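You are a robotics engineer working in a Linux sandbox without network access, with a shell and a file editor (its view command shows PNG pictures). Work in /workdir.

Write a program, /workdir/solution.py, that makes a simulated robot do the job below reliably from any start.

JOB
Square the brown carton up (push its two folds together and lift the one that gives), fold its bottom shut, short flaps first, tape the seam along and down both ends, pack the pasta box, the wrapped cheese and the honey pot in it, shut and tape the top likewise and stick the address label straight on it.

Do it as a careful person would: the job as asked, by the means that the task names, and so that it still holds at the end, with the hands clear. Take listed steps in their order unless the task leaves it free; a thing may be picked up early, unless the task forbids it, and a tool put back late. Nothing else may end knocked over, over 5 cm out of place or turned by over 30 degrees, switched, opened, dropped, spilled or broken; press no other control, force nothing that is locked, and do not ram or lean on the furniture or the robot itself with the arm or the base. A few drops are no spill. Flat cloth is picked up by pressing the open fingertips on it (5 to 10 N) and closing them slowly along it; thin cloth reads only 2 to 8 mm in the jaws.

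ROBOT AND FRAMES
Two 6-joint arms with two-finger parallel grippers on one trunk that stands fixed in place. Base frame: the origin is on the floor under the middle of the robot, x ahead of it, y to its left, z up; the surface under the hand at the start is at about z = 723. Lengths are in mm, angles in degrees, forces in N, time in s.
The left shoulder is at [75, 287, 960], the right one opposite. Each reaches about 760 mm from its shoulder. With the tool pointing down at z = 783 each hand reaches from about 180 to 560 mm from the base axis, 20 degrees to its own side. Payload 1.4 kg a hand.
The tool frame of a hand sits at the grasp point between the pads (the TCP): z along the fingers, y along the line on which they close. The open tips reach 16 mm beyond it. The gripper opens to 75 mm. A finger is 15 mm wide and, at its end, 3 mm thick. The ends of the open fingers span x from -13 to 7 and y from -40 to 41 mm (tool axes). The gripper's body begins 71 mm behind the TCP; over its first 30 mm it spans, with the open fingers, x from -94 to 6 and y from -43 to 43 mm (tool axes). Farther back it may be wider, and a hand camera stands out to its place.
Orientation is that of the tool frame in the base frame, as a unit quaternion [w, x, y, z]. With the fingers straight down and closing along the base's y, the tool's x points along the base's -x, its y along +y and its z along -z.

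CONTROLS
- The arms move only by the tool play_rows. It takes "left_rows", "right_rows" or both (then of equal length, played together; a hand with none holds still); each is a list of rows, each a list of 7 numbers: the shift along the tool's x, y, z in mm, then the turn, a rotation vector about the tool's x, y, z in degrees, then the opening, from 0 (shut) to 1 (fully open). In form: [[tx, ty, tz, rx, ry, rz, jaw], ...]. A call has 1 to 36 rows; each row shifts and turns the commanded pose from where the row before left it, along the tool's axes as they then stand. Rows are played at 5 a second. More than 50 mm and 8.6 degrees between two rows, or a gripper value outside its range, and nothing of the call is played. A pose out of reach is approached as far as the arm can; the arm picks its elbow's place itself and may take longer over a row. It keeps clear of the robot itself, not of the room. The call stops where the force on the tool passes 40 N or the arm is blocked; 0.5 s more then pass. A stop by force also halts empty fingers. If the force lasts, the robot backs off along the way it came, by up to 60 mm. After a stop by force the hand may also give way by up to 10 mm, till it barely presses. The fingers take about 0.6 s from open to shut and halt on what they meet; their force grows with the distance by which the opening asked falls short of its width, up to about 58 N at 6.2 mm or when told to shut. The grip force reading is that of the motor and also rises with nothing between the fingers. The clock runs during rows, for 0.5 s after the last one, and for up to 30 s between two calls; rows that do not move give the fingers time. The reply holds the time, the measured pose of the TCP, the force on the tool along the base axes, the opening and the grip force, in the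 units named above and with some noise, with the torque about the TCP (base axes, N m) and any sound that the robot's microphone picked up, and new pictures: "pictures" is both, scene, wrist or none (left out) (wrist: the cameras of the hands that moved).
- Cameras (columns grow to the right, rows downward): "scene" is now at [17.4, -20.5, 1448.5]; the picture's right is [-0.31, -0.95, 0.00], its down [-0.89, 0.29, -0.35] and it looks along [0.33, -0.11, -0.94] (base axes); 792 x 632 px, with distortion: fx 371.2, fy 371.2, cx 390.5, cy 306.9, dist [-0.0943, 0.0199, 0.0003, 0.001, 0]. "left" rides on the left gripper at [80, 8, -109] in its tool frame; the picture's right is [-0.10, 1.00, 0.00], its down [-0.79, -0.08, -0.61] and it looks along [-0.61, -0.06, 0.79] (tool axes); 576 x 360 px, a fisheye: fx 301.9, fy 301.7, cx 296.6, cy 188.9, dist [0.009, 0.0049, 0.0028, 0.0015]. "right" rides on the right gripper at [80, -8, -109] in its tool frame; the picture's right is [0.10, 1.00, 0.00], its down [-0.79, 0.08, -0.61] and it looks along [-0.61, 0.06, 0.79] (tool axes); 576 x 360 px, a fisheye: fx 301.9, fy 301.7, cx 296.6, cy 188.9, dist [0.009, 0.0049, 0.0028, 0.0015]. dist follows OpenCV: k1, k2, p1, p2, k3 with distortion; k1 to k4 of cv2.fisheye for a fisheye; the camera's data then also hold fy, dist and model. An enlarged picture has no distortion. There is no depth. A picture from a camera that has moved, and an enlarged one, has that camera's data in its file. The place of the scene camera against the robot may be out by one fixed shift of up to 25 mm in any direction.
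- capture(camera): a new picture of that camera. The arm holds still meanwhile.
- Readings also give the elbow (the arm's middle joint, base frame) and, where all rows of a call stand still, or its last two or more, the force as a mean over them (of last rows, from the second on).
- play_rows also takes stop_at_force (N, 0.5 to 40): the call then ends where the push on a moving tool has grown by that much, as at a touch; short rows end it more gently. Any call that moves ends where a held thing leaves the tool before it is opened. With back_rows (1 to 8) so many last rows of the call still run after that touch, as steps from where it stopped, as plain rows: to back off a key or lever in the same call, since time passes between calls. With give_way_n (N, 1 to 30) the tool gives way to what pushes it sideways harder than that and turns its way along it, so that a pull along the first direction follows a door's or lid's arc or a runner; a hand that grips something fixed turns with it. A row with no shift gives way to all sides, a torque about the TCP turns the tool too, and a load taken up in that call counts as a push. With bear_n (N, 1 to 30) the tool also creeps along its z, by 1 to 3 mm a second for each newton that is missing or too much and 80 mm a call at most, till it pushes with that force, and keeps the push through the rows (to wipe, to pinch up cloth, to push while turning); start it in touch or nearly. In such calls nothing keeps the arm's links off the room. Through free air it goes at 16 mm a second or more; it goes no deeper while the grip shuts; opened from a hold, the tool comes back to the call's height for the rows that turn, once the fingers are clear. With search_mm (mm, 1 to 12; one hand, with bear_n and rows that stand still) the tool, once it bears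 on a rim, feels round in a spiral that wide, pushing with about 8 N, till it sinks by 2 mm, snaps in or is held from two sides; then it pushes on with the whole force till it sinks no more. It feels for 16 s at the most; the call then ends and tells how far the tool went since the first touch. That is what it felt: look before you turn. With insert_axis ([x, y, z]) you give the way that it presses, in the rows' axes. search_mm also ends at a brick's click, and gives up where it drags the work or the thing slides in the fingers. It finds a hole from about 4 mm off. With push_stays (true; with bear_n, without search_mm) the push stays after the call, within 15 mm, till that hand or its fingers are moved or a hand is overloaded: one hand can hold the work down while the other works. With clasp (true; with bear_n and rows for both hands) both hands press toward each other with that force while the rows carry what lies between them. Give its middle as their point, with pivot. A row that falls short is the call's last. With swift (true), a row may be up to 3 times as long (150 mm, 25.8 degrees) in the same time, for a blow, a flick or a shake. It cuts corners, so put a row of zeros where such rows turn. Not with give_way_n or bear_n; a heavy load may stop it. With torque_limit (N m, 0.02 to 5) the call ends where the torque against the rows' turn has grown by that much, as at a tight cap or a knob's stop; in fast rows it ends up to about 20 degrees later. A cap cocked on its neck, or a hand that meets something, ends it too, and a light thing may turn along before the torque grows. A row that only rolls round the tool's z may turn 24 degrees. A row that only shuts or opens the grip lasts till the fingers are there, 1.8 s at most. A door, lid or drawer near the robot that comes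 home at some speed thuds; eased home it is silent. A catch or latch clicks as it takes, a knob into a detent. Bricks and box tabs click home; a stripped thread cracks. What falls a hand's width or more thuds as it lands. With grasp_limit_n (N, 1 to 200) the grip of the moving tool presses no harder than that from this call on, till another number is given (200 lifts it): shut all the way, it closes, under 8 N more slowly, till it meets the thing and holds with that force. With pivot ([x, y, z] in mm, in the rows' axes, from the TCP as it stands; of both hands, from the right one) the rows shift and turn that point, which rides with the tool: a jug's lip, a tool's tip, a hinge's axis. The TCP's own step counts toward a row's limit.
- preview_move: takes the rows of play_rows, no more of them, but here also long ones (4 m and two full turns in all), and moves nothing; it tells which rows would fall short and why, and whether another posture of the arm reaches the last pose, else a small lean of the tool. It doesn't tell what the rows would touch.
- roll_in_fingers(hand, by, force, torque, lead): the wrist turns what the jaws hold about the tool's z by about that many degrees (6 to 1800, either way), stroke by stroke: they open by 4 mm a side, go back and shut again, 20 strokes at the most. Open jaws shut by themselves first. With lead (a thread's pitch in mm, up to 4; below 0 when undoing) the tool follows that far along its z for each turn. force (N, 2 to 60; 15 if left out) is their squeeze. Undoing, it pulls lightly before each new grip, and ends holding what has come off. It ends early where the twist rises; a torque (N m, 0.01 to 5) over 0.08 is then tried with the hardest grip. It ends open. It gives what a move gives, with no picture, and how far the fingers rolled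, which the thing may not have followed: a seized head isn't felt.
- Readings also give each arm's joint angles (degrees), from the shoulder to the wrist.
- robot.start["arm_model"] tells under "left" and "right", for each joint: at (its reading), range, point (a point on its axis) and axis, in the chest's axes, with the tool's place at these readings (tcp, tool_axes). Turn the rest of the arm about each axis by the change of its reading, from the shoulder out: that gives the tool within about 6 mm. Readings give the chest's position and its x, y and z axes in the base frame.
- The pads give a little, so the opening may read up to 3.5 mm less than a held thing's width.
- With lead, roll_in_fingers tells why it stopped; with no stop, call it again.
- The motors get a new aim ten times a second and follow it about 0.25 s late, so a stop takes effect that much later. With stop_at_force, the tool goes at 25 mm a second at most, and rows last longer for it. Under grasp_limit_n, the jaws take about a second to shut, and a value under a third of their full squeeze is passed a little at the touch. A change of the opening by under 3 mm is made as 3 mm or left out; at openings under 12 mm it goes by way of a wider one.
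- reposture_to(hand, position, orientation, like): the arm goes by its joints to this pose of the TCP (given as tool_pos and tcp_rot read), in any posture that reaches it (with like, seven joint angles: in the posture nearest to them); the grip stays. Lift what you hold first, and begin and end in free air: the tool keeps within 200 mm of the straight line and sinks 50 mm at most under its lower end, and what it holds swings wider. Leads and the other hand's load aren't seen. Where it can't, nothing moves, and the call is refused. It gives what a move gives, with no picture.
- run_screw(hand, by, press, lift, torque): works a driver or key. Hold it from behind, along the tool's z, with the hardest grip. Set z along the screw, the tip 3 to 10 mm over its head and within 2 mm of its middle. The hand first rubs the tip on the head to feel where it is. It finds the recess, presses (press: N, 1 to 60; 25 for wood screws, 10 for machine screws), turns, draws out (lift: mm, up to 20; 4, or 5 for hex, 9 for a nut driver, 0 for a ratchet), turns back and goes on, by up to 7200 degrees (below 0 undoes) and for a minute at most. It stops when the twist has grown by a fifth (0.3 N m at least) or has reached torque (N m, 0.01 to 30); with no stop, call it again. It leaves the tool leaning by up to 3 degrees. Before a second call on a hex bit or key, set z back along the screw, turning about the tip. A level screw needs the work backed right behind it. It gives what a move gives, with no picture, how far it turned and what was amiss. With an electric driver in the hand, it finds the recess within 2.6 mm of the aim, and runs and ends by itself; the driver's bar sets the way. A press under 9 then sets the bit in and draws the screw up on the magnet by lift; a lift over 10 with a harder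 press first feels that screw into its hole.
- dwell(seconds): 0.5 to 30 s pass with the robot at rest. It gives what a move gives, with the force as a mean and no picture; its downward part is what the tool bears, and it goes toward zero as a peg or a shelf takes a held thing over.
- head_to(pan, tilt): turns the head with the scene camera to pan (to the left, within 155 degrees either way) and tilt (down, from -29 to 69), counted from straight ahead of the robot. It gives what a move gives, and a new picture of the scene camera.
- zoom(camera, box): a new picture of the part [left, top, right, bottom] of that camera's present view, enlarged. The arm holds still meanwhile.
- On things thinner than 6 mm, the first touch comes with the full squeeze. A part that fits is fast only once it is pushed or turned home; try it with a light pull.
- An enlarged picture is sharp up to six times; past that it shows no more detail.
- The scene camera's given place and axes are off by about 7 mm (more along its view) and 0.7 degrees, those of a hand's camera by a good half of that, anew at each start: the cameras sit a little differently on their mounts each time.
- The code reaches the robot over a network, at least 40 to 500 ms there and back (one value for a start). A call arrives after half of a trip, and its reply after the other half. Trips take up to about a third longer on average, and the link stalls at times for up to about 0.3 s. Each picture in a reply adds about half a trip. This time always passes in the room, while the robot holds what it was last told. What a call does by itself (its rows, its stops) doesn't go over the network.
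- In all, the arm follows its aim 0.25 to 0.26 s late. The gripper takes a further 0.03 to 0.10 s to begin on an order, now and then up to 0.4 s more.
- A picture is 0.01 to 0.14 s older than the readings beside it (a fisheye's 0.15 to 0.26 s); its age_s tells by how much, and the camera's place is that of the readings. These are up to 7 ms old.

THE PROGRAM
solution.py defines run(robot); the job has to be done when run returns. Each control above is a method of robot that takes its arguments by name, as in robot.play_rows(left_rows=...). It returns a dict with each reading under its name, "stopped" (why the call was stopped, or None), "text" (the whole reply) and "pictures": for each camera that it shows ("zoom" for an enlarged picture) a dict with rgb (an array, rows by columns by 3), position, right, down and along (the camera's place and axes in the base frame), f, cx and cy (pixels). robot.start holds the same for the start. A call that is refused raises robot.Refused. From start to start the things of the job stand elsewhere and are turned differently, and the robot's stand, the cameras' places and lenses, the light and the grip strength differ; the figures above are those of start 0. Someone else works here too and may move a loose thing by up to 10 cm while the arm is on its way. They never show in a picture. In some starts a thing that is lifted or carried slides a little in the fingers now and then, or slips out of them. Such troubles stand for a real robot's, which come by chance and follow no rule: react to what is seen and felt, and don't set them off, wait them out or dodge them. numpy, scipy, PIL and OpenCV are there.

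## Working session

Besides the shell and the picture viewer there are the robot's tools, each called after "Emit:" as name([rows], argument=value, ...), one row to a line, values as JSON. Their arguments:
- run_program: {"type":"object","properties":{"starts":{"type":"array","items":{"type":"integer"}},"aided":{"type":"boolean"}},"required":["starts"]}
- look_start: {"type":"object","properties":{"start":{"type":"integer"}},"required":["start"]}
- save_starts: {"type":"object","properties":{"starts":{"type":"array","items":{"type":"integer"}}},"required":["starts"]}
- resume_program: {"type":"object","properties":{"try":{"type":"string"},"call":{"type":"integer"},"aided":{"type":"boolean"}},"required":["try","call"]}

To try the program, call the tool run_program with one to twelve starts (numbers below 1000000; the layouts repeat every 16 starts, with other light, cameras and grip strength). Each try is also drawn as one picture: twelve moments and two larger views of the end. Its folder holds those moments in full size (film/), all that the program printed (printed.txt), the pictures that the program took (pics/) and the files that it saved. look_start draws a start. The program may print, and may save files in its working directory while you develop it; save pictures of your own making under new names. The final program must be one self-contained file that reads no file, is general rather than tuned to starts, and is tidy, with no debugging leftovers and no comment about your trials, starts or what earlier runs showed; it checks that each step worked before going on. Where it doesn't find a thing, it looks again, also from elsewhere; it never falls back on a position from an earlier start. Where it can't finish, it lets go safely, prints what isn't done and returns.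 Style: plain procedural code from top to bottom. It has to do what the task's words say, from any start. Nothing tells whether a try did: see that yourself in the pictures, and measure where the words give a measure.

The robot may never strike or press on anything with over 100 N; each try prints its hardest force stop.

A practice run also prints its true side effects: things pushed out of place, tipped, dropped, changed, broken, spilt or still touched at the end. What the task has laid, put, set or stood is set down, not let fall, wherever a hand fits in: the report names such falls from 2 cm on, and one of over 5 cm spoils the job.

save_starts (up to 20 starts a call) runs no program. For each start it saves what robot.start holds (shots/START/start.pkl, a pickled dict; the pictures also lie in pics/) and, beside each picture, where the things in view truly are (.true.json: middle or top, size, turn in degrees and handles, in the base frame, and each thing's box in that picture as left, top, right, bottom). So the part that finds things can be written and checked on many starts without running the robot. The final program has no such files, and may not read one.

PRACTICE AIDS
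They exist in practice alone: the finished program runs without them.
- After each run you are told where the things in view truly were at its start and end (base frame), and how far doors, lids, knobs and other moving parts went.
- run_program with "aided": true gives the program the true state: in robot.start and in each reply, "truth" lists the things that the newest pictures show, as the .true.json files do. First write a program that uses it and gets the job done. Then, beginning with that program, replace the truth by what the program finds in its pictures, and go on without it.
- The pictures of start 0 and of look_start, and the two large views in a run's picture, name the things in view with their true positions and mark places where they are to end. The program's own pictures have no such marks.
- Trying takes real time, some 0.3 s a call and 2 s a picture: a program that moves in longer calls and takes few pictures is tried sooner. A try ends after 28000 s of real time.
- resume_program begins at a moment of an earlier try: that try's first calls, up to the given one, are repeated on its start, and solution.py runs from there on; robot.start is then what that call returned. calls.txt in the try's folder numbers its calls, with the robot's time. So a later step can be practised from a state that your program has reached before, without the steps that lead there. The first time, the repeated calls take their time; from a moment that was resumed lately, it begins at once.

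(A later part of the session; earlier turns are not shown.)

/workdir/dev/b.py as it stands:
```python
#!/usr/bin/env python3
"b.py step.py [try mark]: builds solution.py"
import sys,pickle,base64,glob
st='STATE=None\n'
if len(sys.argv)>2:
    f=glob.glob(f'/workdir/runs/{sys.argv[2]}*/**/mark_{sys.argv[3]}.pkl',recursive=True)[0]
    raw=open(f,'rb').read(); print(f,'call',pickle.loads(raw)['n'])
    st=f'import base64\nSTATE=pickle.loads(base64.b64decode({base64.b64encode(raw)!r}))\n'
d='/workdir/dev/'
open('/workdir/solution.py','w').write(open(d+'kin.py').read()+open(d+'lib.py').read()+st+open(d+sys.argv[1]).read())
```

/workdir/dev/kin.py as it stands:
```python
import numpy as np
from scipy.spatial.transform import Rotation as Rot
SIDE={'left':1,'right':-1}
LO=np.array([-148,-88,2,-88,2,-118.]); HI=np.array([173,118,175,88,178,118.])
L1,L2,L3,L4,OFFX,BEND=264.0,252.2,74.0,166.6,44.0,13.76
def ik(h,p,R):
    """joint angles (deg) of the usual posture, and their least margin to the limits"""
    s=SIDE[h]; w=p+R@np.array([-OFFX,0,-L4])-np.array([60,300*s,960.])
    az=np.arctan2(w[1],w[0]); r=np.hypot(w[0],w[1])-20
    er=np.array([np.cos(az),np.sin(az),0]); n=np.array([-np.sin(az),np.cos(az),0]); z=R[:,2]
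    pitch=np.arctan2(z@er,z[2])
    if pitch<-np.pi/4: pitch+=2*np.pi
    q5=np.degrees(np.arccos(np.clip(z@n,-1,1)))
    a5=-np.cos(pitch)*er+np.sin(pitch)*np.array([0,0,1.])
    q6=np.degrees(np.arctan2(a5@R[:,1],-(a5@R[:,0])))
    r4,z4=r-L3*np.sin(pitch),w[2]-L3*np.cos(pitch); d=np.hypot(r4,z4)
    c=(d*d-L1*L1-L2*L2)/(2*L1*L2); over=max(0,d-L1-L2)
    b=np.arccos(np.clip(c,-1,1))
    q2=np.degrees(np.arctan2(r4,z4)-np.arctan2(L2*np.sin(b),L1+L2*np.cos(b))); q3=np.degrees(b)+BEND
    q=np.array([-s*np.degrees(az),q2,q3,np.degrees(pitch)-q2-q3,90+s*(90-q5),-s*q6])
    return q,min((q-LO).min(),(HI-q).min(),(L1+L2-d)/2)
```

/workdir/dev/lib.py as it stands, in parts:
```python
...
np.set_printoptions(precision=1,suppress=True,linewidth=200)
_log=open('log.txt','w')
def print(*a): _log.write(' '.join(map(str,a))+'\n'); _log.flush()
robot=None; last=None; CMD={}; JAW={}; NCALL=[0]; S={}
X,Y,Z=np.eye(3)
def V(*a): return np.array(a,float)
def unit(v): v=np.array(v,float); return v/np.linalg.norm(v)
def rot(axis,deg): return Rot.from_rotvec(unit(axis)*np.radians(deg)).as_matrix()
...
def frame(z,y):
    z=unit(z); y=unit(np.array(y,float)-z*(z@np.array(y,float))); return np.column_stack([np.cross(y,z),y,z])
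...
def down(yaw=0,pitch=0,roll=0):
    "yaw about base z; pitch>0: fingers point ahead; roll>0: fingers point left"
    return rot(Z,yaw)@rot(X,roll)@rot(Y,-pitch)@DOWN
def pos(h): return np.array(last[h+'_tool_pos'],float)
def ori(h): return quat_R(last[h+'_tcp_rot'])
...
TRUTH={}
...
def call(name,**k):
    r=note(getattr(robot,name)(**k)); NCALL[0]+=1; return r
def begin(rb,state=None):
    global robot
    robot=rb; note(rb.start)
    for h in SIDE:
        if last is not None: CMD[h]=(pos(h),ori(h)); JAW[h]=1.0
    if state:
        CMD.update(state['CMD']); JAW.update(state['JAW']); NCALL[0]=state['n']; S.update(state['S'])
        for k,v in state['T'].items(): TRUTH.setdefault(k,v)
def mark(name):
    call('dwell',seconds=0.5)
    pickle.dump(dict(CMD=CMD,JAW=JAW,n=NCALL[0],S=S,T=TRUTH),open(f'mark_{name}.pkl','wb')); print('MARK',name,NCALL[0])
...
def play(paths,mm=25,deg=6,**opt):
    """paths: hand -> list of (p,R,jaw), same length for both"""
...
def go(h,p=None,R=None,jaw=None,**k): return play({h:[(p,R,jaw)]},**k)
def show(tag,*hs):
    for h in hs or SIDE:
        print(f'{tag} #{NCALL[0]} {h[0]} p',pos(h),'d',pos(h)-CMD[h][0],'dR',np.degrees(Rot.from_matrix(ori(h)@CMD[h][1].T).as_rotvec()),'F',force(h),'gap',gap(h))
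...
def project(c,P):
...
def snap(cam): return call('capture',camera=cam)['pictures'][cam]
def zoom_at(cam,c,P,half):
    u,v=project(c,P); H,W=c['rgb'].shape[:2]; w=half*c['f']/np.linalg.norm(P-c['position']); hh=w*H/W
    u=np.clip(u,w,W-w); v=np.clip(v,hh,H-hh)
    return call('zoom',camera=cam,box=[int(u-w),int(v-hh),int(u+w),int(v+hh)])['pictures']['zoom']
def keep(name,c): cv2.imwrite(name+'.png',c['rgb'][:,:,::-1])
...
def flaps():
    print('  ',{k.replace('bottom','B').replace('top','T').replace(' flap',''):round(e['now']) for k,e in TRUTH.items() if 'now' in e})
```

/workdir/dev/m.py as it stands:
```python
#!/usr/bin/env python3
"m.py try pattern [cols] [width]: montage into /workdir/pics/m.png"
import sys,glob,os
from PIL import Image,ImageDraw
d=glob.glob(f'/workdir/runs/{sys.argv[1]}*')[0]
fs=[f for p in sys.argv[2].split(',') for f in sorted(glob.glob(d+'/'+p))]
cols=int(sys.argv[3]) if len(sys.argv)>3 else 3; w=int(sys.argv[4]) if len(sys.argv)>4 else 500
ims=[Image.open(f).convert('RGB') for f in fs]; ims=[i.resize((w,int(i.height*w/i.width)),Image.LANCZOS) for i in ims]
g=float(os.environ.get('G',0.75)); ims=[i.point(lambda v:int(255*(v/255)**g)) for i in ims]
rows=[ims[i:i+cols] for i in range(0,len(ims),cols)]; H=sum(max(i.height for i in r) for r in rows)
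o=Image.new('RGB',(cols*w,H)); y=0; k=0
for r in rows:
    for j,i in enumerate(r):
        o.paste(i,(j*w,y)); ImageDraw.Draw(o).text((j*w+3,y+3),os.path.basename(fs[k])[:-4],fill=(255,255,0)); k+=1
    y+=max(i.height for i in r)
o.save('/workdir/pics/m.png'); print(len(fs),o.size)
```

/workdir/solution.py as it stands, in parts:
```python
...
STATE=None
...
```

Emit:
run_program(starts=[0], aided=true)

```text
start 0: the program ran to its end; ended at 29 s after 27 calls; force stops 0; side effects: parcel gun is still touched; picture: runs/005_start0/film.png
truly, at the start (base frame, mm): pasta box middle [340.0, 210.0, 750.0], turned -87.0 degrees; brown carton inside top [310.0, -35.0, 806.0], turned -90.0 degrees; wrapped cheese middle [230.0, 200.0, 740.0], turned -147.0 degrees; honey pot middle [317.0, -559.0, 751.0], turned -86.0 degrees; address label middle [480.0, 200.0, 795.0], turned -90.0 degrees; brown carton back wall middle [355.0, -195.0, 734.0], turned to 178.0 degrees (shut 90.0, open 0.0); brown carton back bottom flap middle [264.0, -195.0, 734.0], turned to 0.0 degrees (shut 90.0, open 0.0); brown carton front bottom flap middle [264.0, -35.0, 725.0], turned to 0.0 degrees (shut 90.0, open 0.0); brown carton left wall middle [355.0, 5.0, 731.0], turned to 2.0 degrees (shut 90.0, open 0.0); brown carton left bottom flap middle [268.0, 5.0, 731.0], turned to 0.0 degrees (shut 90.0, open 0.0); brown carton back top flap middle [446.0, -195.0, 734.0], turned to 0.0 degrees (shut 90.0, open 0.0); brown carton front top flap middle [446.0, -35.0, 725.0], turned to 0.0 degrees (shut 90.0, open 0.0); brown carton left top flap middle [442.0, 5.0, 731.0], turned to 0.0 degrees (shut 90.0, open 0.0); label feeder middle [506.0, 200.0, 757.0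], turned -90.0 degrees; red tape gun middle [358.0, -420.0, 749.0], turned 0.0 degrees
truly, at the end (base frame, mm): pasta box middle [340.0, 210.0, 750.0], turned -87.0 degrees; brown carton inside top [310.0, -35.0, 806.0], turned -90.0 degrees; wrapped cheese middle [230.0, 200.0, 740.0], turned -147.0 degrees; honey pot middle [317.0, -559.0, 751.0], turned -86.0 degrees; address label middle [480.0, 200.0, 795.0], turned -90.0 degrees; red tape gun middle [248.0, -189.0, 1082.0], turned 104.0 degrees; brown carton back bottom flap middle [264.0, -195.0, 734.0], turned to 0.0 degrees (shut 90.0, open 0.0); brown carton back wall middle [355.0, -195.0, 734.0], turned to 178.0 degrees (shut 90.0, open 0.0); brown carton back top flap middle [446.0, -195.0, 734.0], turned to 0.0 degrees (shut 90.0, open 0.0); brown carton front bottom flap middle [264.0, -35.0, 725.0], turned to 0.0 degrees (shut 90.0, open 0.0); brown carton left bottom flap middle [268.0, 5.0, 731.0], turned to 0.0 degrees (shut 90.0, open 0.0); brown carton left wall middle [355.0, 5.0, 731.0], turned to 2.0 degrees (shut 90.0, open 0.0); brown carton front top flap middle [446.0, -35.0, 725.0], turned to 0.0 degrees (shut 90.0, open 0.0); brown carton left top flap middle [442.0, 5.0, 731.0], turned to 0.0 degrees (shut 90.0, open 0.0)
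truly, parts that move: brown carton back wall turns from 90 (shut) to 0 (open) degrees: 178 at the start, 178 to 178 on the way, 178 at the end; brown carton back bottom flap turns from 90 (shut) to 0 (open) degrees: 0 at the start, 0 to 0 on the way, 0 at the end; brown carton front bottom flap turns from 90 (shut) to 0 (open) degrees: 0 at the start, 0 to 0 on the way, 0 at the end; brown carton left wall turns from 90 (shut) to 0 (open) degrees: 2 at the start, 2 to 2 on the way, 2 at the end; brown carton left bottom flap turns from 90 (shut) to 0 (open) degrees: 0 at the start, 0 to 0 on the way, 0 at the end; brown carton back top flap turns from 90 (shut) to 0 (open) degrees: 0 at the start, 0 to 0 on the way, 0 at the end; brown carton front top flap turns from 90 (shut) to 0 (open) degrees: 0 at the start, 0 to 0 on the way, 0 at the end; brown carton left top flap turns from 90 (shut) to 0 (open) degrees: 0 at the start, 0 to 0 on the way, 0 at the end
```

```bash
cd /workdir; cat runs/005*/log.txt; dev/m.py 005 'v*.png' 4 480
```

```text
at #3 r p [ 287.7 -434.8  744.8] d [-2.3  2.2  1.8] dR [0.5 0.5 0.3] F [ 1.  -0.6  4.1] gap 75.1
grip #5 r p [ 290.3 -435.8  744. ] d [0.3 1.2 1. ] dR [ 0.3 -0.   0.3] F [ 2.8 -2.   4.7] gap 21.8
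57.4
lift #6 r p [ 288.3 -437.3  896.6] d [-1.7 -0.3 -2.4] dR [-0.3  0.8  0.1] F [ 0.8  0.7 -7.3] gap 21.8
[-0.09, 0.33, -0.02] {'name': 'red tape gun', 'centre': [356.0, -421.0, 898.0], 'size': [307.0, 125.0, 58.0], 'yaw': 2.0, 'tilt': 2, 'foot_top_z': [864.0, 933.0], 'handles': [[263.0, -441.0, 901.0]]}
v0 #9 r p [ 300.7 -251.2  979.3] d [ 0.7 -1.2 -0.7] dR [-0.6  0.2 -0.4] F [-2.7  0.3 -7.6] gap 21.8
{'name': 'red tape gun', 'centre': [289.0, -178.0, 982.0], 'size': [307.0, 125.0, 58.0], 'yaw': 86.0, 'tilt': 4, 'foot_top_z': [942.0, 1021.0], 'handles': [[299.0, -273.0, 987.0]]}
  !! reach right [ 330. -200. 1000.] [ 13.6  48.5  49.6 126.7  64.9 -66.9] -38.7
  TEXT 13 right hand out of reach, approached as far as the arm can: row 3 (row 3: joint 4 at its end (1 is at the shoulder); short by 5.0 mm and 3.0 degrees)
  !! reach right [ 330. -200. 1000.] [ 13.6  48.5  49.6 126.7  64.9 -66.9] -38.7
v1 #14 r p [ 312.6 -239.1  982.8] d [-17.4 -39.1 -17.2] dR [ -9.1 -36.8  10.8] F [-6.6 -2.  -7. ] gap 21.8
{'name': 'red tape gun', 'centre': [307.0, -165.0, 988.0], 'size': [307.0, 125.0, 58.0], 'yaw': 83.0, 'tilt': 10, 'foot_top_z': [945.0, 1031.0], 'handles': [[313.0, -260.0, 987.0]]}
  !! reach right [ 330. -200. 1000.] [ 14.5  43.6  54.1 120.8  66.8 -63.7] -32.8
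v2 #19 r p [ 306.1 -235.2  974.1] d [-23.9 -35.2 -25.9] dR [-10.3 -32.4  13.1] F [ 0.  -1.7  0.3] gap 21.8
{'name': 'red tape gun', 'centre': [301.0, -165.0, 963.0], 'size': [307.0, 125.0, 58.0], 'yaw': 80.0, 'tilt': 75, 'foot_top_z': [887.0, 1038.0], 'handles': [[290.0, -257.0, 984.0]]}
  TEXT 23 right hand out of reach, approached as far as the arm can: row 13 (row 13: joint 2, 3 at its end (1 is at the shoulder); short by 5.0 mm and 6.0 degrees)
v3 #24 r p [ 271.  -234.5 1024.8] d [-59.  -34.5 -55.2] dR [-27.9 -26.6  12.9] F [8.1 9.3 3. ] gap 21.8
{'name': 'red tape gun', 'centre': [248.0, -189.0, 1082.0], 'size': [307.0, 125.0, 58.0], 'yaw': 104.0, 'tilt': 94, 'foot_top_z': [916.0, 1248.0], 'handles': [[260.0, -249.0, 1010.0]]}
8 (1920, 766)
```

View /workdir/pics/m.png

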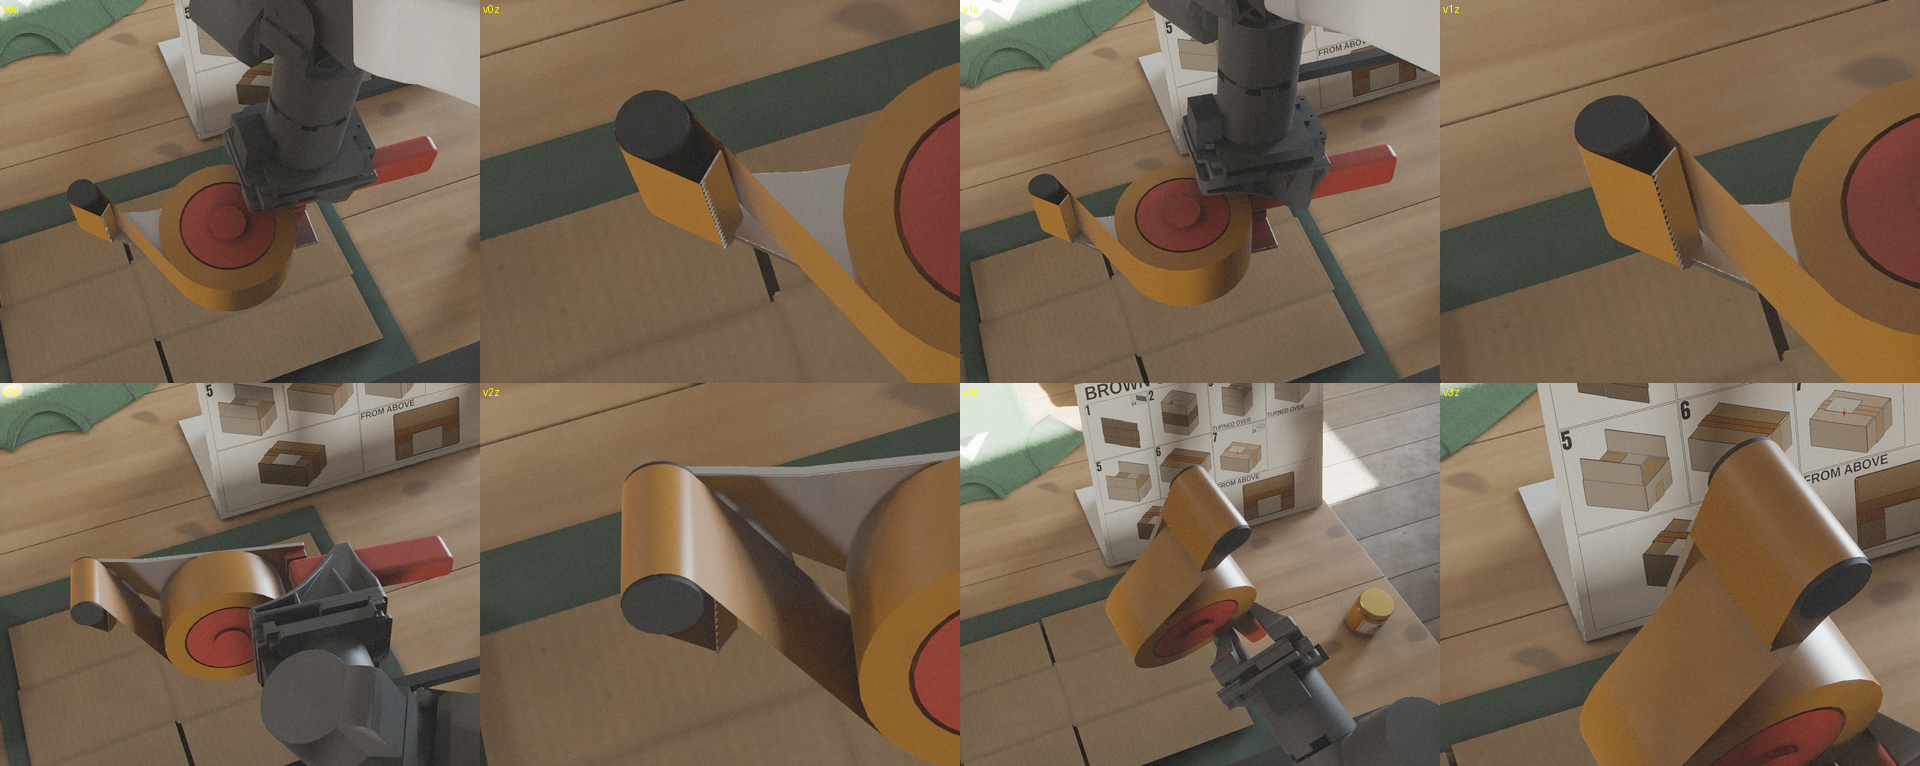

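```bash
cd /workdir/dev; cat > off.py <<'E'
"offline helpers"
import os,glob,json,sys
os.chdir('/workdir/dev')
exec(open('kin.py').read()); exec(open('lib.py').read().replace("_log=open('log.txt','w')\n","").replace("def print(*a): _log.write(' '.join(map(str,a))+'\\n'); _log.flush()\n",""))
def load(tr,name):
    f=glob.glob(f'/workdir/runs/{tr}*/pics/{name}*.png')[0]
    c=json.load(open(f[:-4]+'.json')); c={k:(np.array(v,float) if isinstance(v,list) else v) for k,v in c.items()}
    c['rgb']=cv2.imread(f)[:,:,::-1].copy(); return c
def ortho(c,o,ax,ay,w,h,res,grid=20,g=0.7):
    "o: middle; ax: picture right; ay: picture down"
    u,v=np.meshgrid((np.arange(int(w/res))+.5)*res-w/2,(np.arange(int(h/res))+.5)*res-h/2)
    P=np.array(o,float)+u[...,None]*ax+v[...,None]*ay; m=project(c,P).astype(np.float32)
    im=cv2.remap(c['rgb'],m[...,0],m[...,1],cv2.INTER_CUBIC); im=(255*(im/255.)**g).astype(np.uint8)
    if grid:
        ov=im.copy()
        for a in np.arange(-(w//2//grid)*grid,w/2,grid):
            x=int((a+w/2)/res); cv2.line(ov,(x,0),(x,9999),(0,255,255),1); cv2.putText(im,f'{a:.0f}',(x+1,10),0,0.35,(255,255,0)); cv2.putText(ov,f'{a:.0f}',(x+1,10),0,0.35,(255,255,0))
        for a in np.arange(-(h//2//grid)*grid,h/2,grid):
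            y=int((a+h/2)/res); cv2.line(ov,(0,y),(9999,y),(0,255,255),1); cv2.putText(im,f'{a:.0f}',(1,y-1),0,0.35,(255,255,0)); cv2.putText(ov,f'{a:.0f}',(1,y-1),0,0.35,(255,255,0))
        im=cv2.addWeighted(im,0.7,ov,0.3,0)
    return im
def out(ims,axis=0): cv2.imwrite('/workdir/pics/m.png',np.concatenate(ims,axis)[:,:,::-1])
E
ls ../runs/005*/pics; python3 - <<'E'
exec(open('/workdir/dev/off.py').read())
a=load('003','003_zoom'); print({k:v for k,v in a.items() if k!='rgb'})
i1=ortho(a,[509,-270,778],X,-Y,340,160,0.35)
i2=ortho(a,[509,-270,764],X,-Y,340,160,0.35)
b=load('005','012_zoom')
i3=ortho(b,[289-8,-178+110,1001],rot(Z,86)@X,-rot(Z,86)@Y,340/3,160/2,0.35/3,10)
out([i1,i2[:,:i3.shape[1]],i3] if i1.shape[1]==i3.shape[1] else [i1,i3])
E
```

```text
000_left.json
000_left.png
000_right.json
000_right.png
000_scene.json
000_scene.png
008_scene.json
008_scene.png
011_scene.json
011_scene.png
012_zoom.json
012_zoom.png
013_zoom.json
013_zoom.png
016_scene.json
016_scene.png
017_zoom.json
017_zoom.png
018_zoom.json
018_zoom.png
021_scene.json
021_scene.png
022_zoom.json
022_zoom.png
023_zoom.json
023_zoom.png
026_scene.json
026_scene.png
027_zoom.json
027_zoom.png
028_zoom.json
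028_zoom.png
{'position': array([  45.3,    0.1, 1468.6]), 'right': array([ 0., -1.,  0.]), 'down': array([-0.8, -0. , -0.6]), 'along': array([ 0.6,  0. , -0.8]), 'f': 1547.9, 'cx': -100.9, 'cy': 255.0, 'age_s': 0.02}
```

View /workdir/pics/m.png

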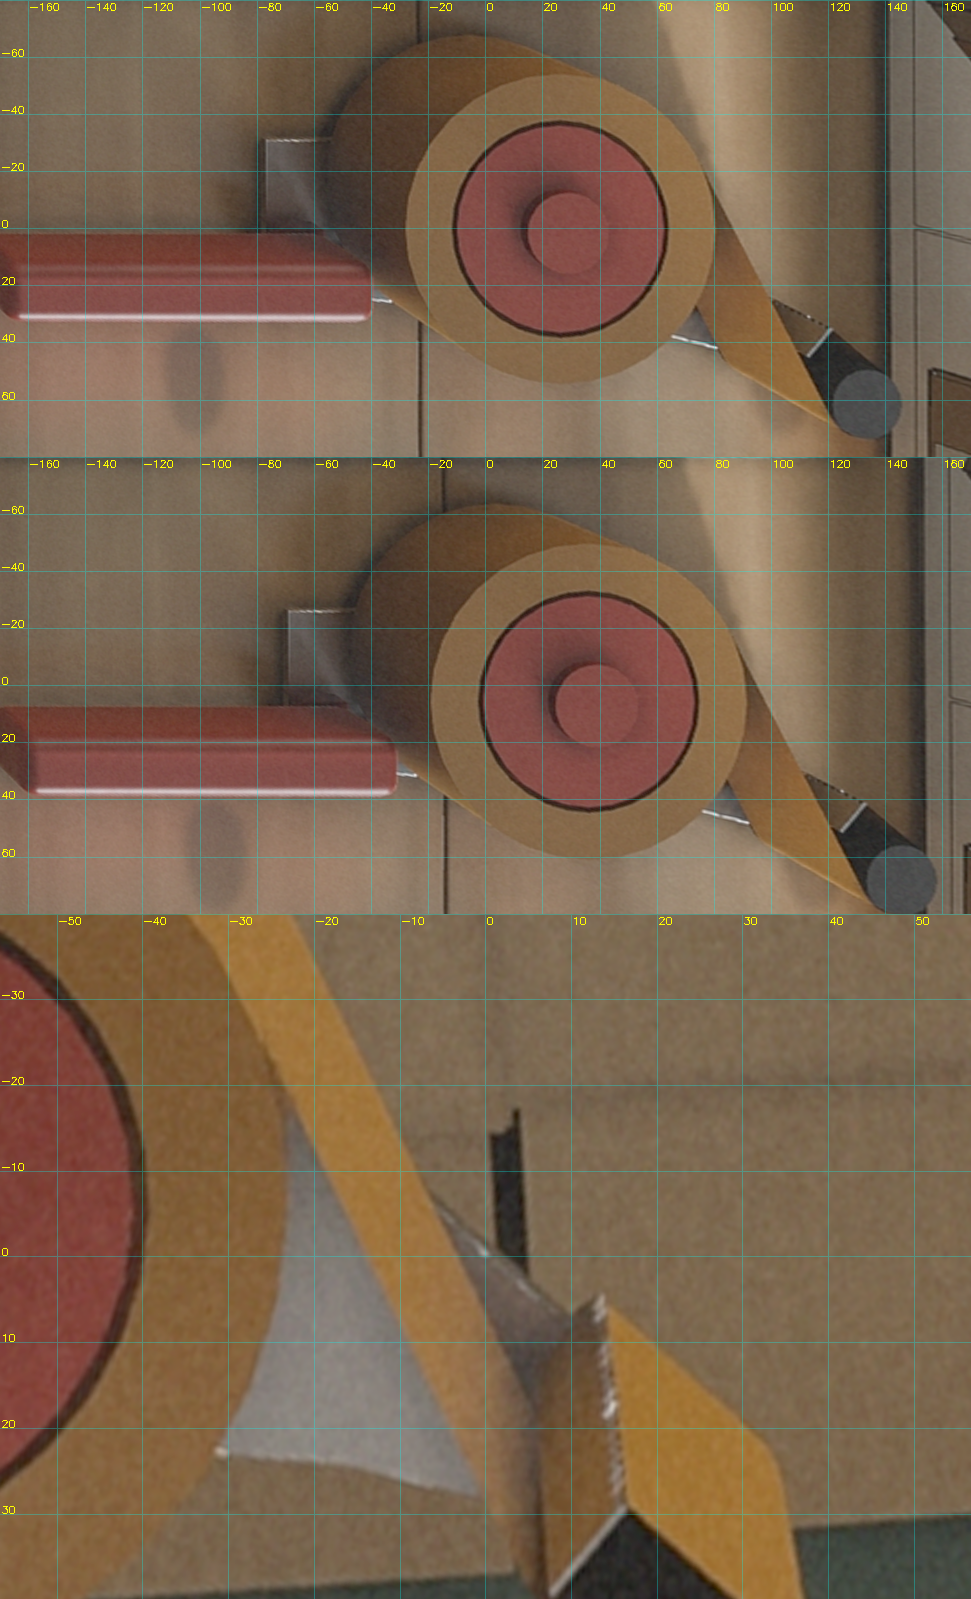

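```bash
cd /workdir/dev
cat >> lib.py <<'E'
def T(n,k='centre'): return np.array(TRUTH[n][k],float)
def tipto(P,R,fy=0): return np.array(P,float)-R@V(-3,fy,16)
def tip(h,fy=0): return pos(h)+ori(h)@V(-3,fy,16)
def tflat():
    u=unit(T('front top flap','pivot')-T('front bottom flap','pivot')); C=(T('front top flap','pivot')+T('front bottom flap','pivot'))/2
    return C,u
E
cat > t3.py <<'E'
def run(rb):
    begin(rb,STATE)
    C,u=tflat(); v=np.cross(Z,u); C[2]=723; yaw=np.degrees(np.arctan2(u[1],u[0]))
    call('head_to',pan=0,tilt=60)
    RL=down(yaw,0,-35); RR=down(yaw,0,35)
    L=lambda a,z:(tipto(C+v*a+Z*z,RL),RL,0); Rr=lambda a,z:(tipto(C+v*a+Z*z,RR),RR,0)
    play({'left':[L(135,120),L(135,20)],'right':[Rr(-297,120),Rr(-297,20)]}); show('above')
    play({'left':[L(135,-3)],'right':[Rr(-297,-1)]},mm=8); show('down'); print(tip('left'),tip('right'))
    keep('a0',snap('scene'))
    play({'left':[L(124,-3)],'right':[Rr(-278,0)]},mm=5); show('push'); flaps(); print(tflat())
    for k,(th,r) in enumerate([(10,156),(20,152),(35,145),(50,140),(70,140),(90,140),(100,140)]):
        t=np.radians(th)
        play({'right':[Rr(-120-r*np.cos(t)-6*np.sin(t),r*np.sin(t))]},mm=10); show(f'th{th}'); flaps(); print(tflat())
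        if k in (1,3,5): keep(f'b{k}',snap('scene'))
    play({'right':[Rr(-190,150)]},mm=10); flaps(); call('dwell',seconds=3); flaps(); keep('c',snap('scene'))
    call('dwell',seconds=10); flaps()
E
./b.py t3.py
```

```text
(no output)
```

Emit:
run_program(starts=[8], aided=true)

```text
start 8: the program ran to its end; ended at 34 s after 19 calls; force stops 0; side effects: parcel label is still touched; picture: runs/006_start8/film.png
truly, at the start (base frame, mm): pasta box middle [392.0, 477.0, 750.0], turned -6.0 degrees; brown carton inside top [460.0, 115.0, 806.0], turned -90.0 degrees; wrapped cheese middle [414.0, 325.0, 740.0], turned -175.0 degrees; honey pot middle [376.0, -453.0, 751.0], turned 50.0 degrees; address label middle [630.0, 350.0, 795.0], turned -90.0 degrees; brown carton left bottom flap middle [418.0, 155.0, 731.0], turned to 0.0 degrees (shut 90.0, open 0.0); brown carton back bottom flap middle [414.0, -45.0, 734.0], turned to 0.0 degrees (shut 90.0, open 0.0); brown carton front bottom flap middle [414.0, 115.0, 725.0], turned to 0.0 degrees (shut 90.0, open 0.0); brown carton left wall middle [505.0, 155.0, 731.0], turned to 2.0 degrees (shut 90.0, open 0.0); brown carton back wall middle [505.0, -45.0, 734.0], turned to 178.0 degrees (shut 90.0, open 0.0); brown carton left top flap middle [592.0, 155.0, 731.0], turned to 0.0 degrees (shut 90.0, open 0.0); brown carton front top flap middle [596.0, 115.0, 725.0], turned to 0.0 degrees (shut 90.0, open 0.0); label feeder middle [656.0, 350.0, 757.0], turned -90.0 degrees; brown carton back top flap middle [596.0, -45.0, 734.0], turned to 0.0 degrees (shut 90.0, open 0.0); red tape gun middle [509.0, -270.0, 749.0], turned 0.0 degrees
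truly, at the end (base frame, mm): pasta box middle [392.0, 477.0, 750.0], turned -6.0 degrees; brown carton inside top [459.0, 121.0, 807.0], turned -90.0 degrees; wrapped cheese middle [414.0, 325.0, 740.0], turned -175.0 degrees; honey pot middle [376.0, -453.0, 751.0], turned 50.0 degrees; address label middle [630.0, 350.0, 803.0], turned -90.0 degrees; brown carton left wall middle [504.0, 162.0, 731.0], turned to 2.0 degrees (shut 90.0, open 0.0); brown carton left top flap middle [591.0, 162.0, 731.0], turned to 0.0 degrees (shut 90.0, open 0.0); brown carton left bottom flap middle [416.0, 161.0, 731.0], turned to 0.0 degrees (shut 90.0, open 0.0); brown carton back wall middle [505.0, -38.0, 734.0], turned to 178.0 degrees (shut 90.0, open 0.0); brown carton front top flap middle [595.0, 122.0, 725.0], turned to -0.0 degrees (shut 90.0, open 0.0); brown carton front bottom flap middle [413.0, 121.0, 725.0], turned to -0.0 degrees (shut 90.0, open 0.0); brown carton back bottom flap middle [414.0, -39.0, 734.0], turned to 0.1 degrees (shut 90.0, open 0.0); brown carton back top flap middle [596.0, -38.0, 734.0], turned to 0.1 degrees (shut 90.0, open 0.0); label feeder middle [656.0, 350.0, 757.0], turned -90.0 degrees; red tape gun middle [508.0, -274.0, 749.0], turned -3.0 degrees; carton leaflet middle [799.0, -275.0, 853.0], turned -90.0 degrees
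truly, parts that move: brown carton left bottom flap turns from 90 (shut) to 0 (open) degrees: 0 at the start, 0 to 0 on the way, 0 at the end; brown carton back bottom flap turns from 90 (shut) to 0 (open) degrees: 0 at the start, 0 to 0.1 on the way, 0.1 at the end; brown carton front bottom flap turns from 90 (shut) to 0 (open) degrees: 0 at the start, 0 to 0 on the way, -0 at the end; brown carton left wall turns from 90 (shut) to 0 (open) degrees: 2 at the start, 2 to 2 on the way, 2 at the end; brown carton back wall turns from 90 (shut) to 0 (open) degrees: 178 at the start, 178 to 178 on the way, 178 at the end; brown carton left top flap turns from 90 (shut) to 0 (open) degrees: 0 at the start, 0 to 0 on the way, 0 at the end; brown carton front top flap turns from 90 (shut) to 0 (open) degrees: 0 at the start, 0 to 0 on the way, -0 at the end; brown carton back top flap turns from 90 (shut) to 0 (open) degrees: 0 at the start, 0 to 0.1 on the way, 0.1 at the end
```

```bash
cd /workdir; cat runs/006*/log.txt; dev/m.py 006 '[abc]*.png' 3 600
```

```text
above #2 l p [500.3 258.  762.8] d [-1.7 -1.2  6.7] dR [-0.3  1.   0.4] F [-10.2  -1.8   6.7] gap 0.0
above #2 r p [ 498.2 -190.2  761.6] d [-3.8  1.   5.5] dR [ 0.5  1.4 -0.3] F [-4.5  0.6  4.9] gap 0.0
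down #3 l p [500.7 252.9 759. ] d [-1.3 -6.3 25.9] dR [-4.2  0.3 -0.2] F [-10.1   5.3  26.7] gap 0.0
down #3 r p [ 501.3 -181.4  752.5] d [-0.7  9.8 17.4] dR [ 3.9  0.6 -0.2] F [-3.6  0.7 14.4] gap 0.0
[503.6 242.8 746.6] [ 504.2 -171.4  740. ]
push #5 l p [501.1 250.2 755.9] d [-0.9  2.  22.8] dR [-2.6  0.  -0.3] F [-9.4 10.6 29. ] gap 0.0
push #5 r p [ 503.7 -172.1  743. ] d [1.7 0.1 6.9] dR [ 0.9 -0.5  0.4] F [ 6.7 -2.6  8.1] gap 0.0
   {'left B': 0, 'back B': 0, 'front B': 0, 'left wall': 2, 'back wall': 178, 'left T': 0, 'front T': 0, 'back T': 0}
(array([504. , 119.5, 725. ]), array([1., 0., 0.]))
th10 #6 l p [501.2 250.1 755.8] d [-0.8  1.9 22.7] dR [-2.4  0.1 -0.1] F [-9.5 10.9 29.4] gap 0.0
th10 #6 r p [ 502.7 -169.2  758.9] d [ 0.7 -0.4 -4.3] dR [ 0.2 -0.5  0.6] F [ 3.7 -1.9 -4.8] gap 0.0
   {'left B': 0, 'back B': 0, 'front B': 0, 'left wall': 2, 'back wall': 178, 'left T': 0, 'front T': 0, 'back T': 0}
(array([504. , 121.5, 729. ]), array([1., 0., 0.]))
th20 #7 l p [501.2 250.  755.8] d [-0.8  1.8 22.7] dR [-2.4  0.1 -0.1] F [-10.2  10.8  29.6] gap 0.0
th20 #7 r p [ 502.  -159.8  784.3] d [ 0.  -0.7 -3.8] dR [ 0.2 -0.4  0.4] F [ 1.1 -0.4 -3.5] gap 0.0
   {'left B': 0, 'back B': 0, 'front B': 0, 'left wall': 2, 'back wall': 178, 'left T': 0, 'front T': 0, 'back T': 0}
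(array([504. , 121.5, 725. ]), array([1., 0., 0.]))
th35 #9 l p [501.4 249.9 755.7] d [-0.6  1.7 22.6] dR [-2.4  0.1 -0.1] F [-9.2  9.5 29.5] gap 0.0
th35 #9 r p [ 503.1 -136.1  815.4] d [ 1.1  0.3 -3.9] dR [ 0.5 -0.4  0.6] F [ 1.4 -0.5 -3.1] gap 0.0
   {'left B': 0, 'back B': 0, 'front B': 0, 'left wall': 2, 'back wall': 178, 'left T': 0, 'front T': 0, 'back T': 0}
(array([504. , 121.5, 725. ]), array([1., 0., 0.]))
th50 #10 l p [501.5 249.8 755.7] d [-0.5  1.6 22.6] dR [-2.6  0.1 -0. ] F [-9.3  9.3 28.1] gap 0.0
th50 #10 r p [ 502.3 -107.5  839.9] d [ 0.3  1.3 -3.5] dR [ 0.6 -0.2  0.7] F [ 1.6  0.  -3.6] gap 0.0
   {'left B': 0, 'back B': 0, 'front B': 0, 'left wall': 2, 'back wall': 178, 'left T': 0, 'front T': 0, 'back T': 0}
(array([504. , 121.5, 725. ]), array([1., 0., 0.]))
th70 #12 l p [501.6 249.7 755.7] d [-0.4  1.5 22.6] dR [-2.4  0.3  0. ] F [-8.9  9.1 29. ] gap 0.0
th70 #12 r p [504.3 -65.9 868.2] d [2.3 1.8 0.5] dR [ 0.6 -0.8  0.7] F [-6.9 -1.8 -0.9] gap 0.0
   {'left B': 0, 'back B': 0, 'front B': 0, 'left wall': 2, 'back wall': 178, 'left T': 0, 'front T': 0, 'back T': 0}
(array([504. , 121.5, 725. ]), array([1., 0., 0.]))
th90 #13 l p [501.5 249.9 755.4] d [-0.5  1.7 22.3] dR [-2.2  0.2 -0.1] F [-8.5  8.5 29.2] gap 0.0
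th90 #13 r p [503.8 -18.3 879.6] d [1.8 1.9 3.5] dR [ 0.7 -0.8  0.7] F [-12.2  -3.7  -0.7] gap 0.0
   {'left B': 0, 'back B': 0, 'front B': 0, 'left wall': 2, 'back wall': 178, 'left T': 0, 'front T': 0, 'back T': 0}
(array([504. , 121.5, 725. ]), array([1., 0., 0.]))
th100 #15 l p [501.5 250.  755.3] d [-0.5  1.8 22.2] dR [-2.1  0.2 -0.1] F [-8.5  7.3 28.5] gap 0.0
th100 #15 r p [503.5   4.8 876.8] d [1.5 0.6 2.8] dR [ 0.7 -0.8  0.7] F [-12.7  -5.2  -1.2] gap 0.0
   {'left B': 0, 'back B': 0, 'front B': 0, 'left wall': 2, 'back wall': 178, 'left T': 0, 'front T': 0, 'back T': 0}
(array([504. , 121.5, 725. ]), array([1., 0., 0.]))
   {'left B': 0, 'back B': 0, 'front B': 0, 'left wall': 2, 'back wall': 178, 'left T': 0, 'front T': 0, 'back T': 0}
   {'left B': 0, 'back B': 0, 'front B': 0, 'left wall': 2, 'back wall': 178, 'left T': 0, 'front T': 0, 'back T': 0}
   {'left B': 0, 'back B': 0, 'front B': 0, 'left wall': 2, 'back wall': 178, 'left T': 0, 'front T': 0, 'back T': 0}
5 (1800, 956)
```

View /workdir/pics/m.png

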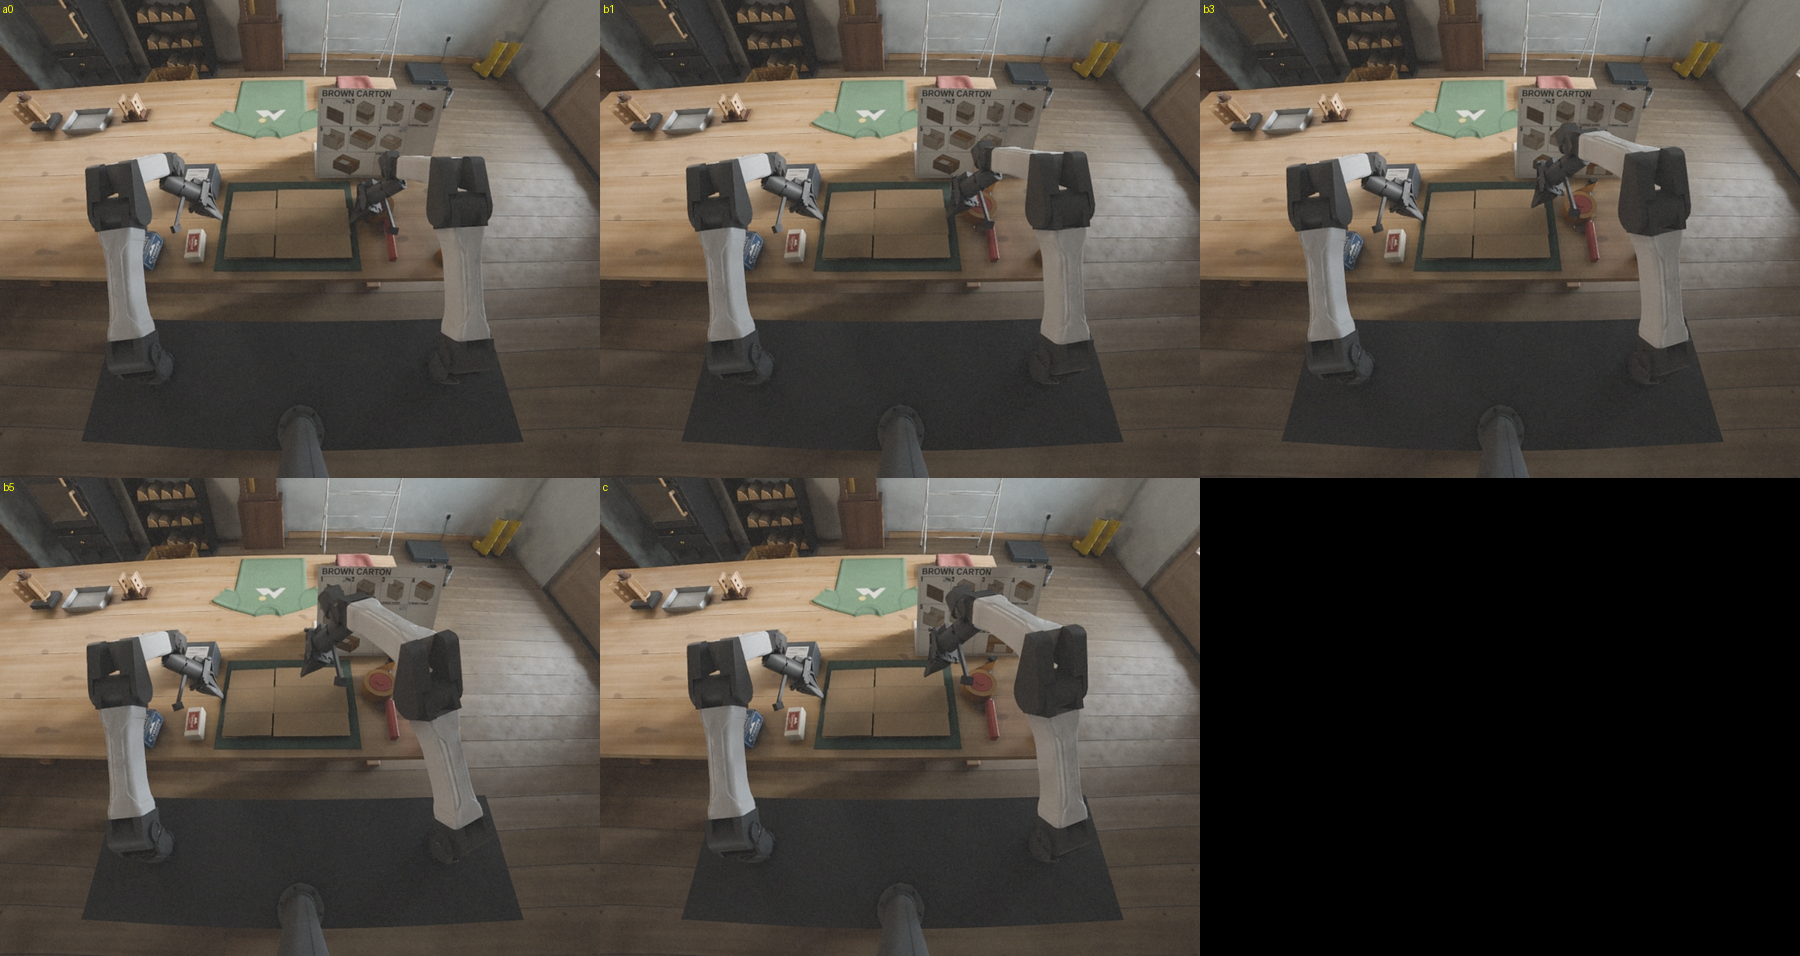

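```bash
cd /workdir/dev; cat > t4.py <<'E'
def run(rb):
    begin(rb,STATE)
    play({'left':[(V(200,520,950),)],'right':[(V(380,-150,950),)]},mm=40)
    c=call('head_to',pan=-10,tilt=45)['pictures']['scene']; h='right'
    P=V(420,-30,1080); d=unit(P+[-20,-60,0]-c['position']); z=V(0.35,0.93,0); z=unit(z-d*(d@z))
    go(h,V(400,-100,1000),down(0,45))
    out={}
    for name,y,jaw in [('side',-d,1),('side2',d,1),('top',np.cross(z,-d),1),('topshut',np.cross(z,-d),0)]:
        R=frame(z,y); q,m=ik(h,P,R); print(name,q,m)
        if m<0: continue
        go(h,P,R,jaw); go(h); go(h); show(name,h); c=snap('scene'); zc=zoom_at('scene',c,pos(h)+ori(h)@V(-30,0,-100),200)
        out[name]=(zc,pos(h),ori(h))
    pickle.dump(out,open('g.pkl','wb'))
E
./b.py t4.py
```

```text
(no output)
```

Emit:
run_program(starts=[8])

```text
start 8: the program ran to its end; ended at 11 s after 8 calls; force stops 0; side effects: none; picture: runs/007_start8/film.png
truly, at the start (base frame, mm): pasta box middle [392.0, 477.0, 750.0], turned -6.0 degrees; brown carton inside top [460.0, 115.0, 806.0], turned -90.0 degrees; wrapped cheese middle [414.0, 325.0, 740.0], turned -175.0 degrees; honey pot middle [376.0, -453.0, 751.0], turned 50.0 degrees; address label middle [630.0, 350.0, 795.0], turned -90.0 degrees; brown carton left bottom flap middle [418.0, 155.0, 731.0], turned to 0.0 degrees (shut 90.0, open 0.0); brown carton back bottom flap middle [414.0, -45.0, 734.0], turned to 0.0 degrees (shut 90.0, open 0.0); brown carton front bottom flap middle [414.0, 115.0, 725.0], turned to 0.0 degrees (shut 90.0, open 0.0); brown carton left wall middle [505.0, 155.0, 731.0], turned to 2.0 degrees (shut 90.0, open 0.0); brown carton back wall middle [505.0, -45.0, 734.0], turned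 to 178.0 degrees (shut 90.0, open 0.0); brown carton left top flap middle [592.0, 155.0, 731.0], turned to 0.0 degrees (shut 90.0, open 0.0); brown carton front top flap middle [596.0, 115.0, 725.0], turned to 0.0 degrees (shut 90.0, open 0.0); label feeder middle [656.0, 350.0, 757.0], turned -90.0 degrees; brown carton back top flap middle [596.0, -45.0, 734.0], turned to 0.0 degrees (shut 90.0, open 0.0); red tape gun middle [509.0, -270.0, 749.0], turned 0.0 degrees
truly, at the end (base frame, mm): pasta box middle [392.0, 477.0, 750.0], turned -6.0 degrees; brown carton inside top [460.0, 115.0, 806.0], turned -90.0 degrees; wrapped cheese middle [414.0, 325.0, 740.0], turned -175.0 degrees; honey pot middle [376.0, -453.0, 751.0], turned 50.0 degrees; address label middle [630.0, 350.0, 795.0], turned -90.0 degrees; brown carton back bottom flap middle [414.0, -45.0, 734.0], turned to 0.0 degrees (shut 90.0, open 0.0); brown carton back wall middle [505.0, -45.0, 734.0], turned to 178.0 degrees (shut 90.0, open 0.0); brown carton front bottom flap middle [414.0, 115.0, 725.0], turned to 0.0 degrees (shut 90.0, open 0.0); brown carton back top flap middle [596.0, -45.0, 734.0], turned to 0.0 degrees (shut 90.0, open 0.0); brown carton left bottom flap middle [418.0, 155.0, 731.0], turned to 0.0 degrees (shut 90.0, open 0.0); brown carton left wall middle [505.0, 155.0, 731.0], turned to 2.0 degrees (shut 90.0, open 0.0); brown carton front top flap middle [596.0, 115.0, 725.0], turned to 0.0 degrees (shut 90.0, open 0.0); red tape gun middle [509.0, -270.0, 749.0], turned 0.0 degrees; brown carton left top flap middle [592.0, 155.0, 731.0], turned to 0.0 degrees (shut 90.0, open 0.0)
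truly, parts that move: brown carton left bottom flap turns from 90 (shut) to 0 (open) degrees: 0 at the start, 0 to 0 on the way, 0 at the end; brown carton back bottom flap turns from 90 (shut) to 0 (open) degrees: 0 at the start, 0 to 0 on the way, 0 at the end; brown carton front bottom flap turns from 90 (shut) to 0 (open) degrees: 0 at the start, 0 to 0 on the way, 0 at the end; brown carton left wall turns from 90 (shut) to 0 (open) degrees: 2 at the start, 2 to 2 on the way, 2 at the end; brown carton back wall turns from 90 (shut) to 0 (open) degrees: 178 at the start, 178 to 178 on the way, 178 at the end; brown carton left top flap turns from 90 (shut) to 0 (open) degrees: 0 at the start, 0 to 0 on the way, 0 at the end; brown carton front top flap turns from 90 (shut) to 0 (open) degrees: 0 at the start, 0 to 0 on the way, 0 at the end; brown carton back top flap turns from 90 (shut) to 0 (open) degrees: 0 at the start, 0 to 0 on the way, 0 at the end
```

```bash
cd /workdir; cat runs/007*/log.txt; python3 - <<'E'
exec(open('/workdir/dev/off.py').read())
o=pickle.load(open(glob.glob('/workdir/runs/007*/g.pkl')[0],'rb'))
ims=[]
for k,(c,p,R) in o.items():
    if k.startswith('side'): ims.append(ortho(c,p+R@V(0,0,-100),R[:,2],R[:,0],320,240,0.5,g=0.5))
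    else: ims.append(ortho(c,p+R@V(-20,0,-100),R[:,2],R[:,1],320,240,0.5,g=0.5))
while len(ims)<4: ims.append(ims[0]*0)
out([np.concatenate(ims[:2],1),np.concatenate(ims[2:],1)])
E
```

```text
side [ 16.1  10.9 124.8 -53.7  33.3  56. ] 31.292812973290253
side #6 r p [ 421.   -29.7 1078.6] d [ 1.   0.3 -1.4] dR [-0.1  0.2 -0.2] F [-3.   0.5  1.4] gap 75.1
side2 [  23.7   10.1  142.4  -69.2   40.8 -125.6] -7.554875411236964
top [ 17.2  19.9 130.7 -68.4  34.3 145.8] -27.774956443057732
topshut [ 17.2  19.9 130.7 -68.4  34.3 145.8] -27.774956443057732
```

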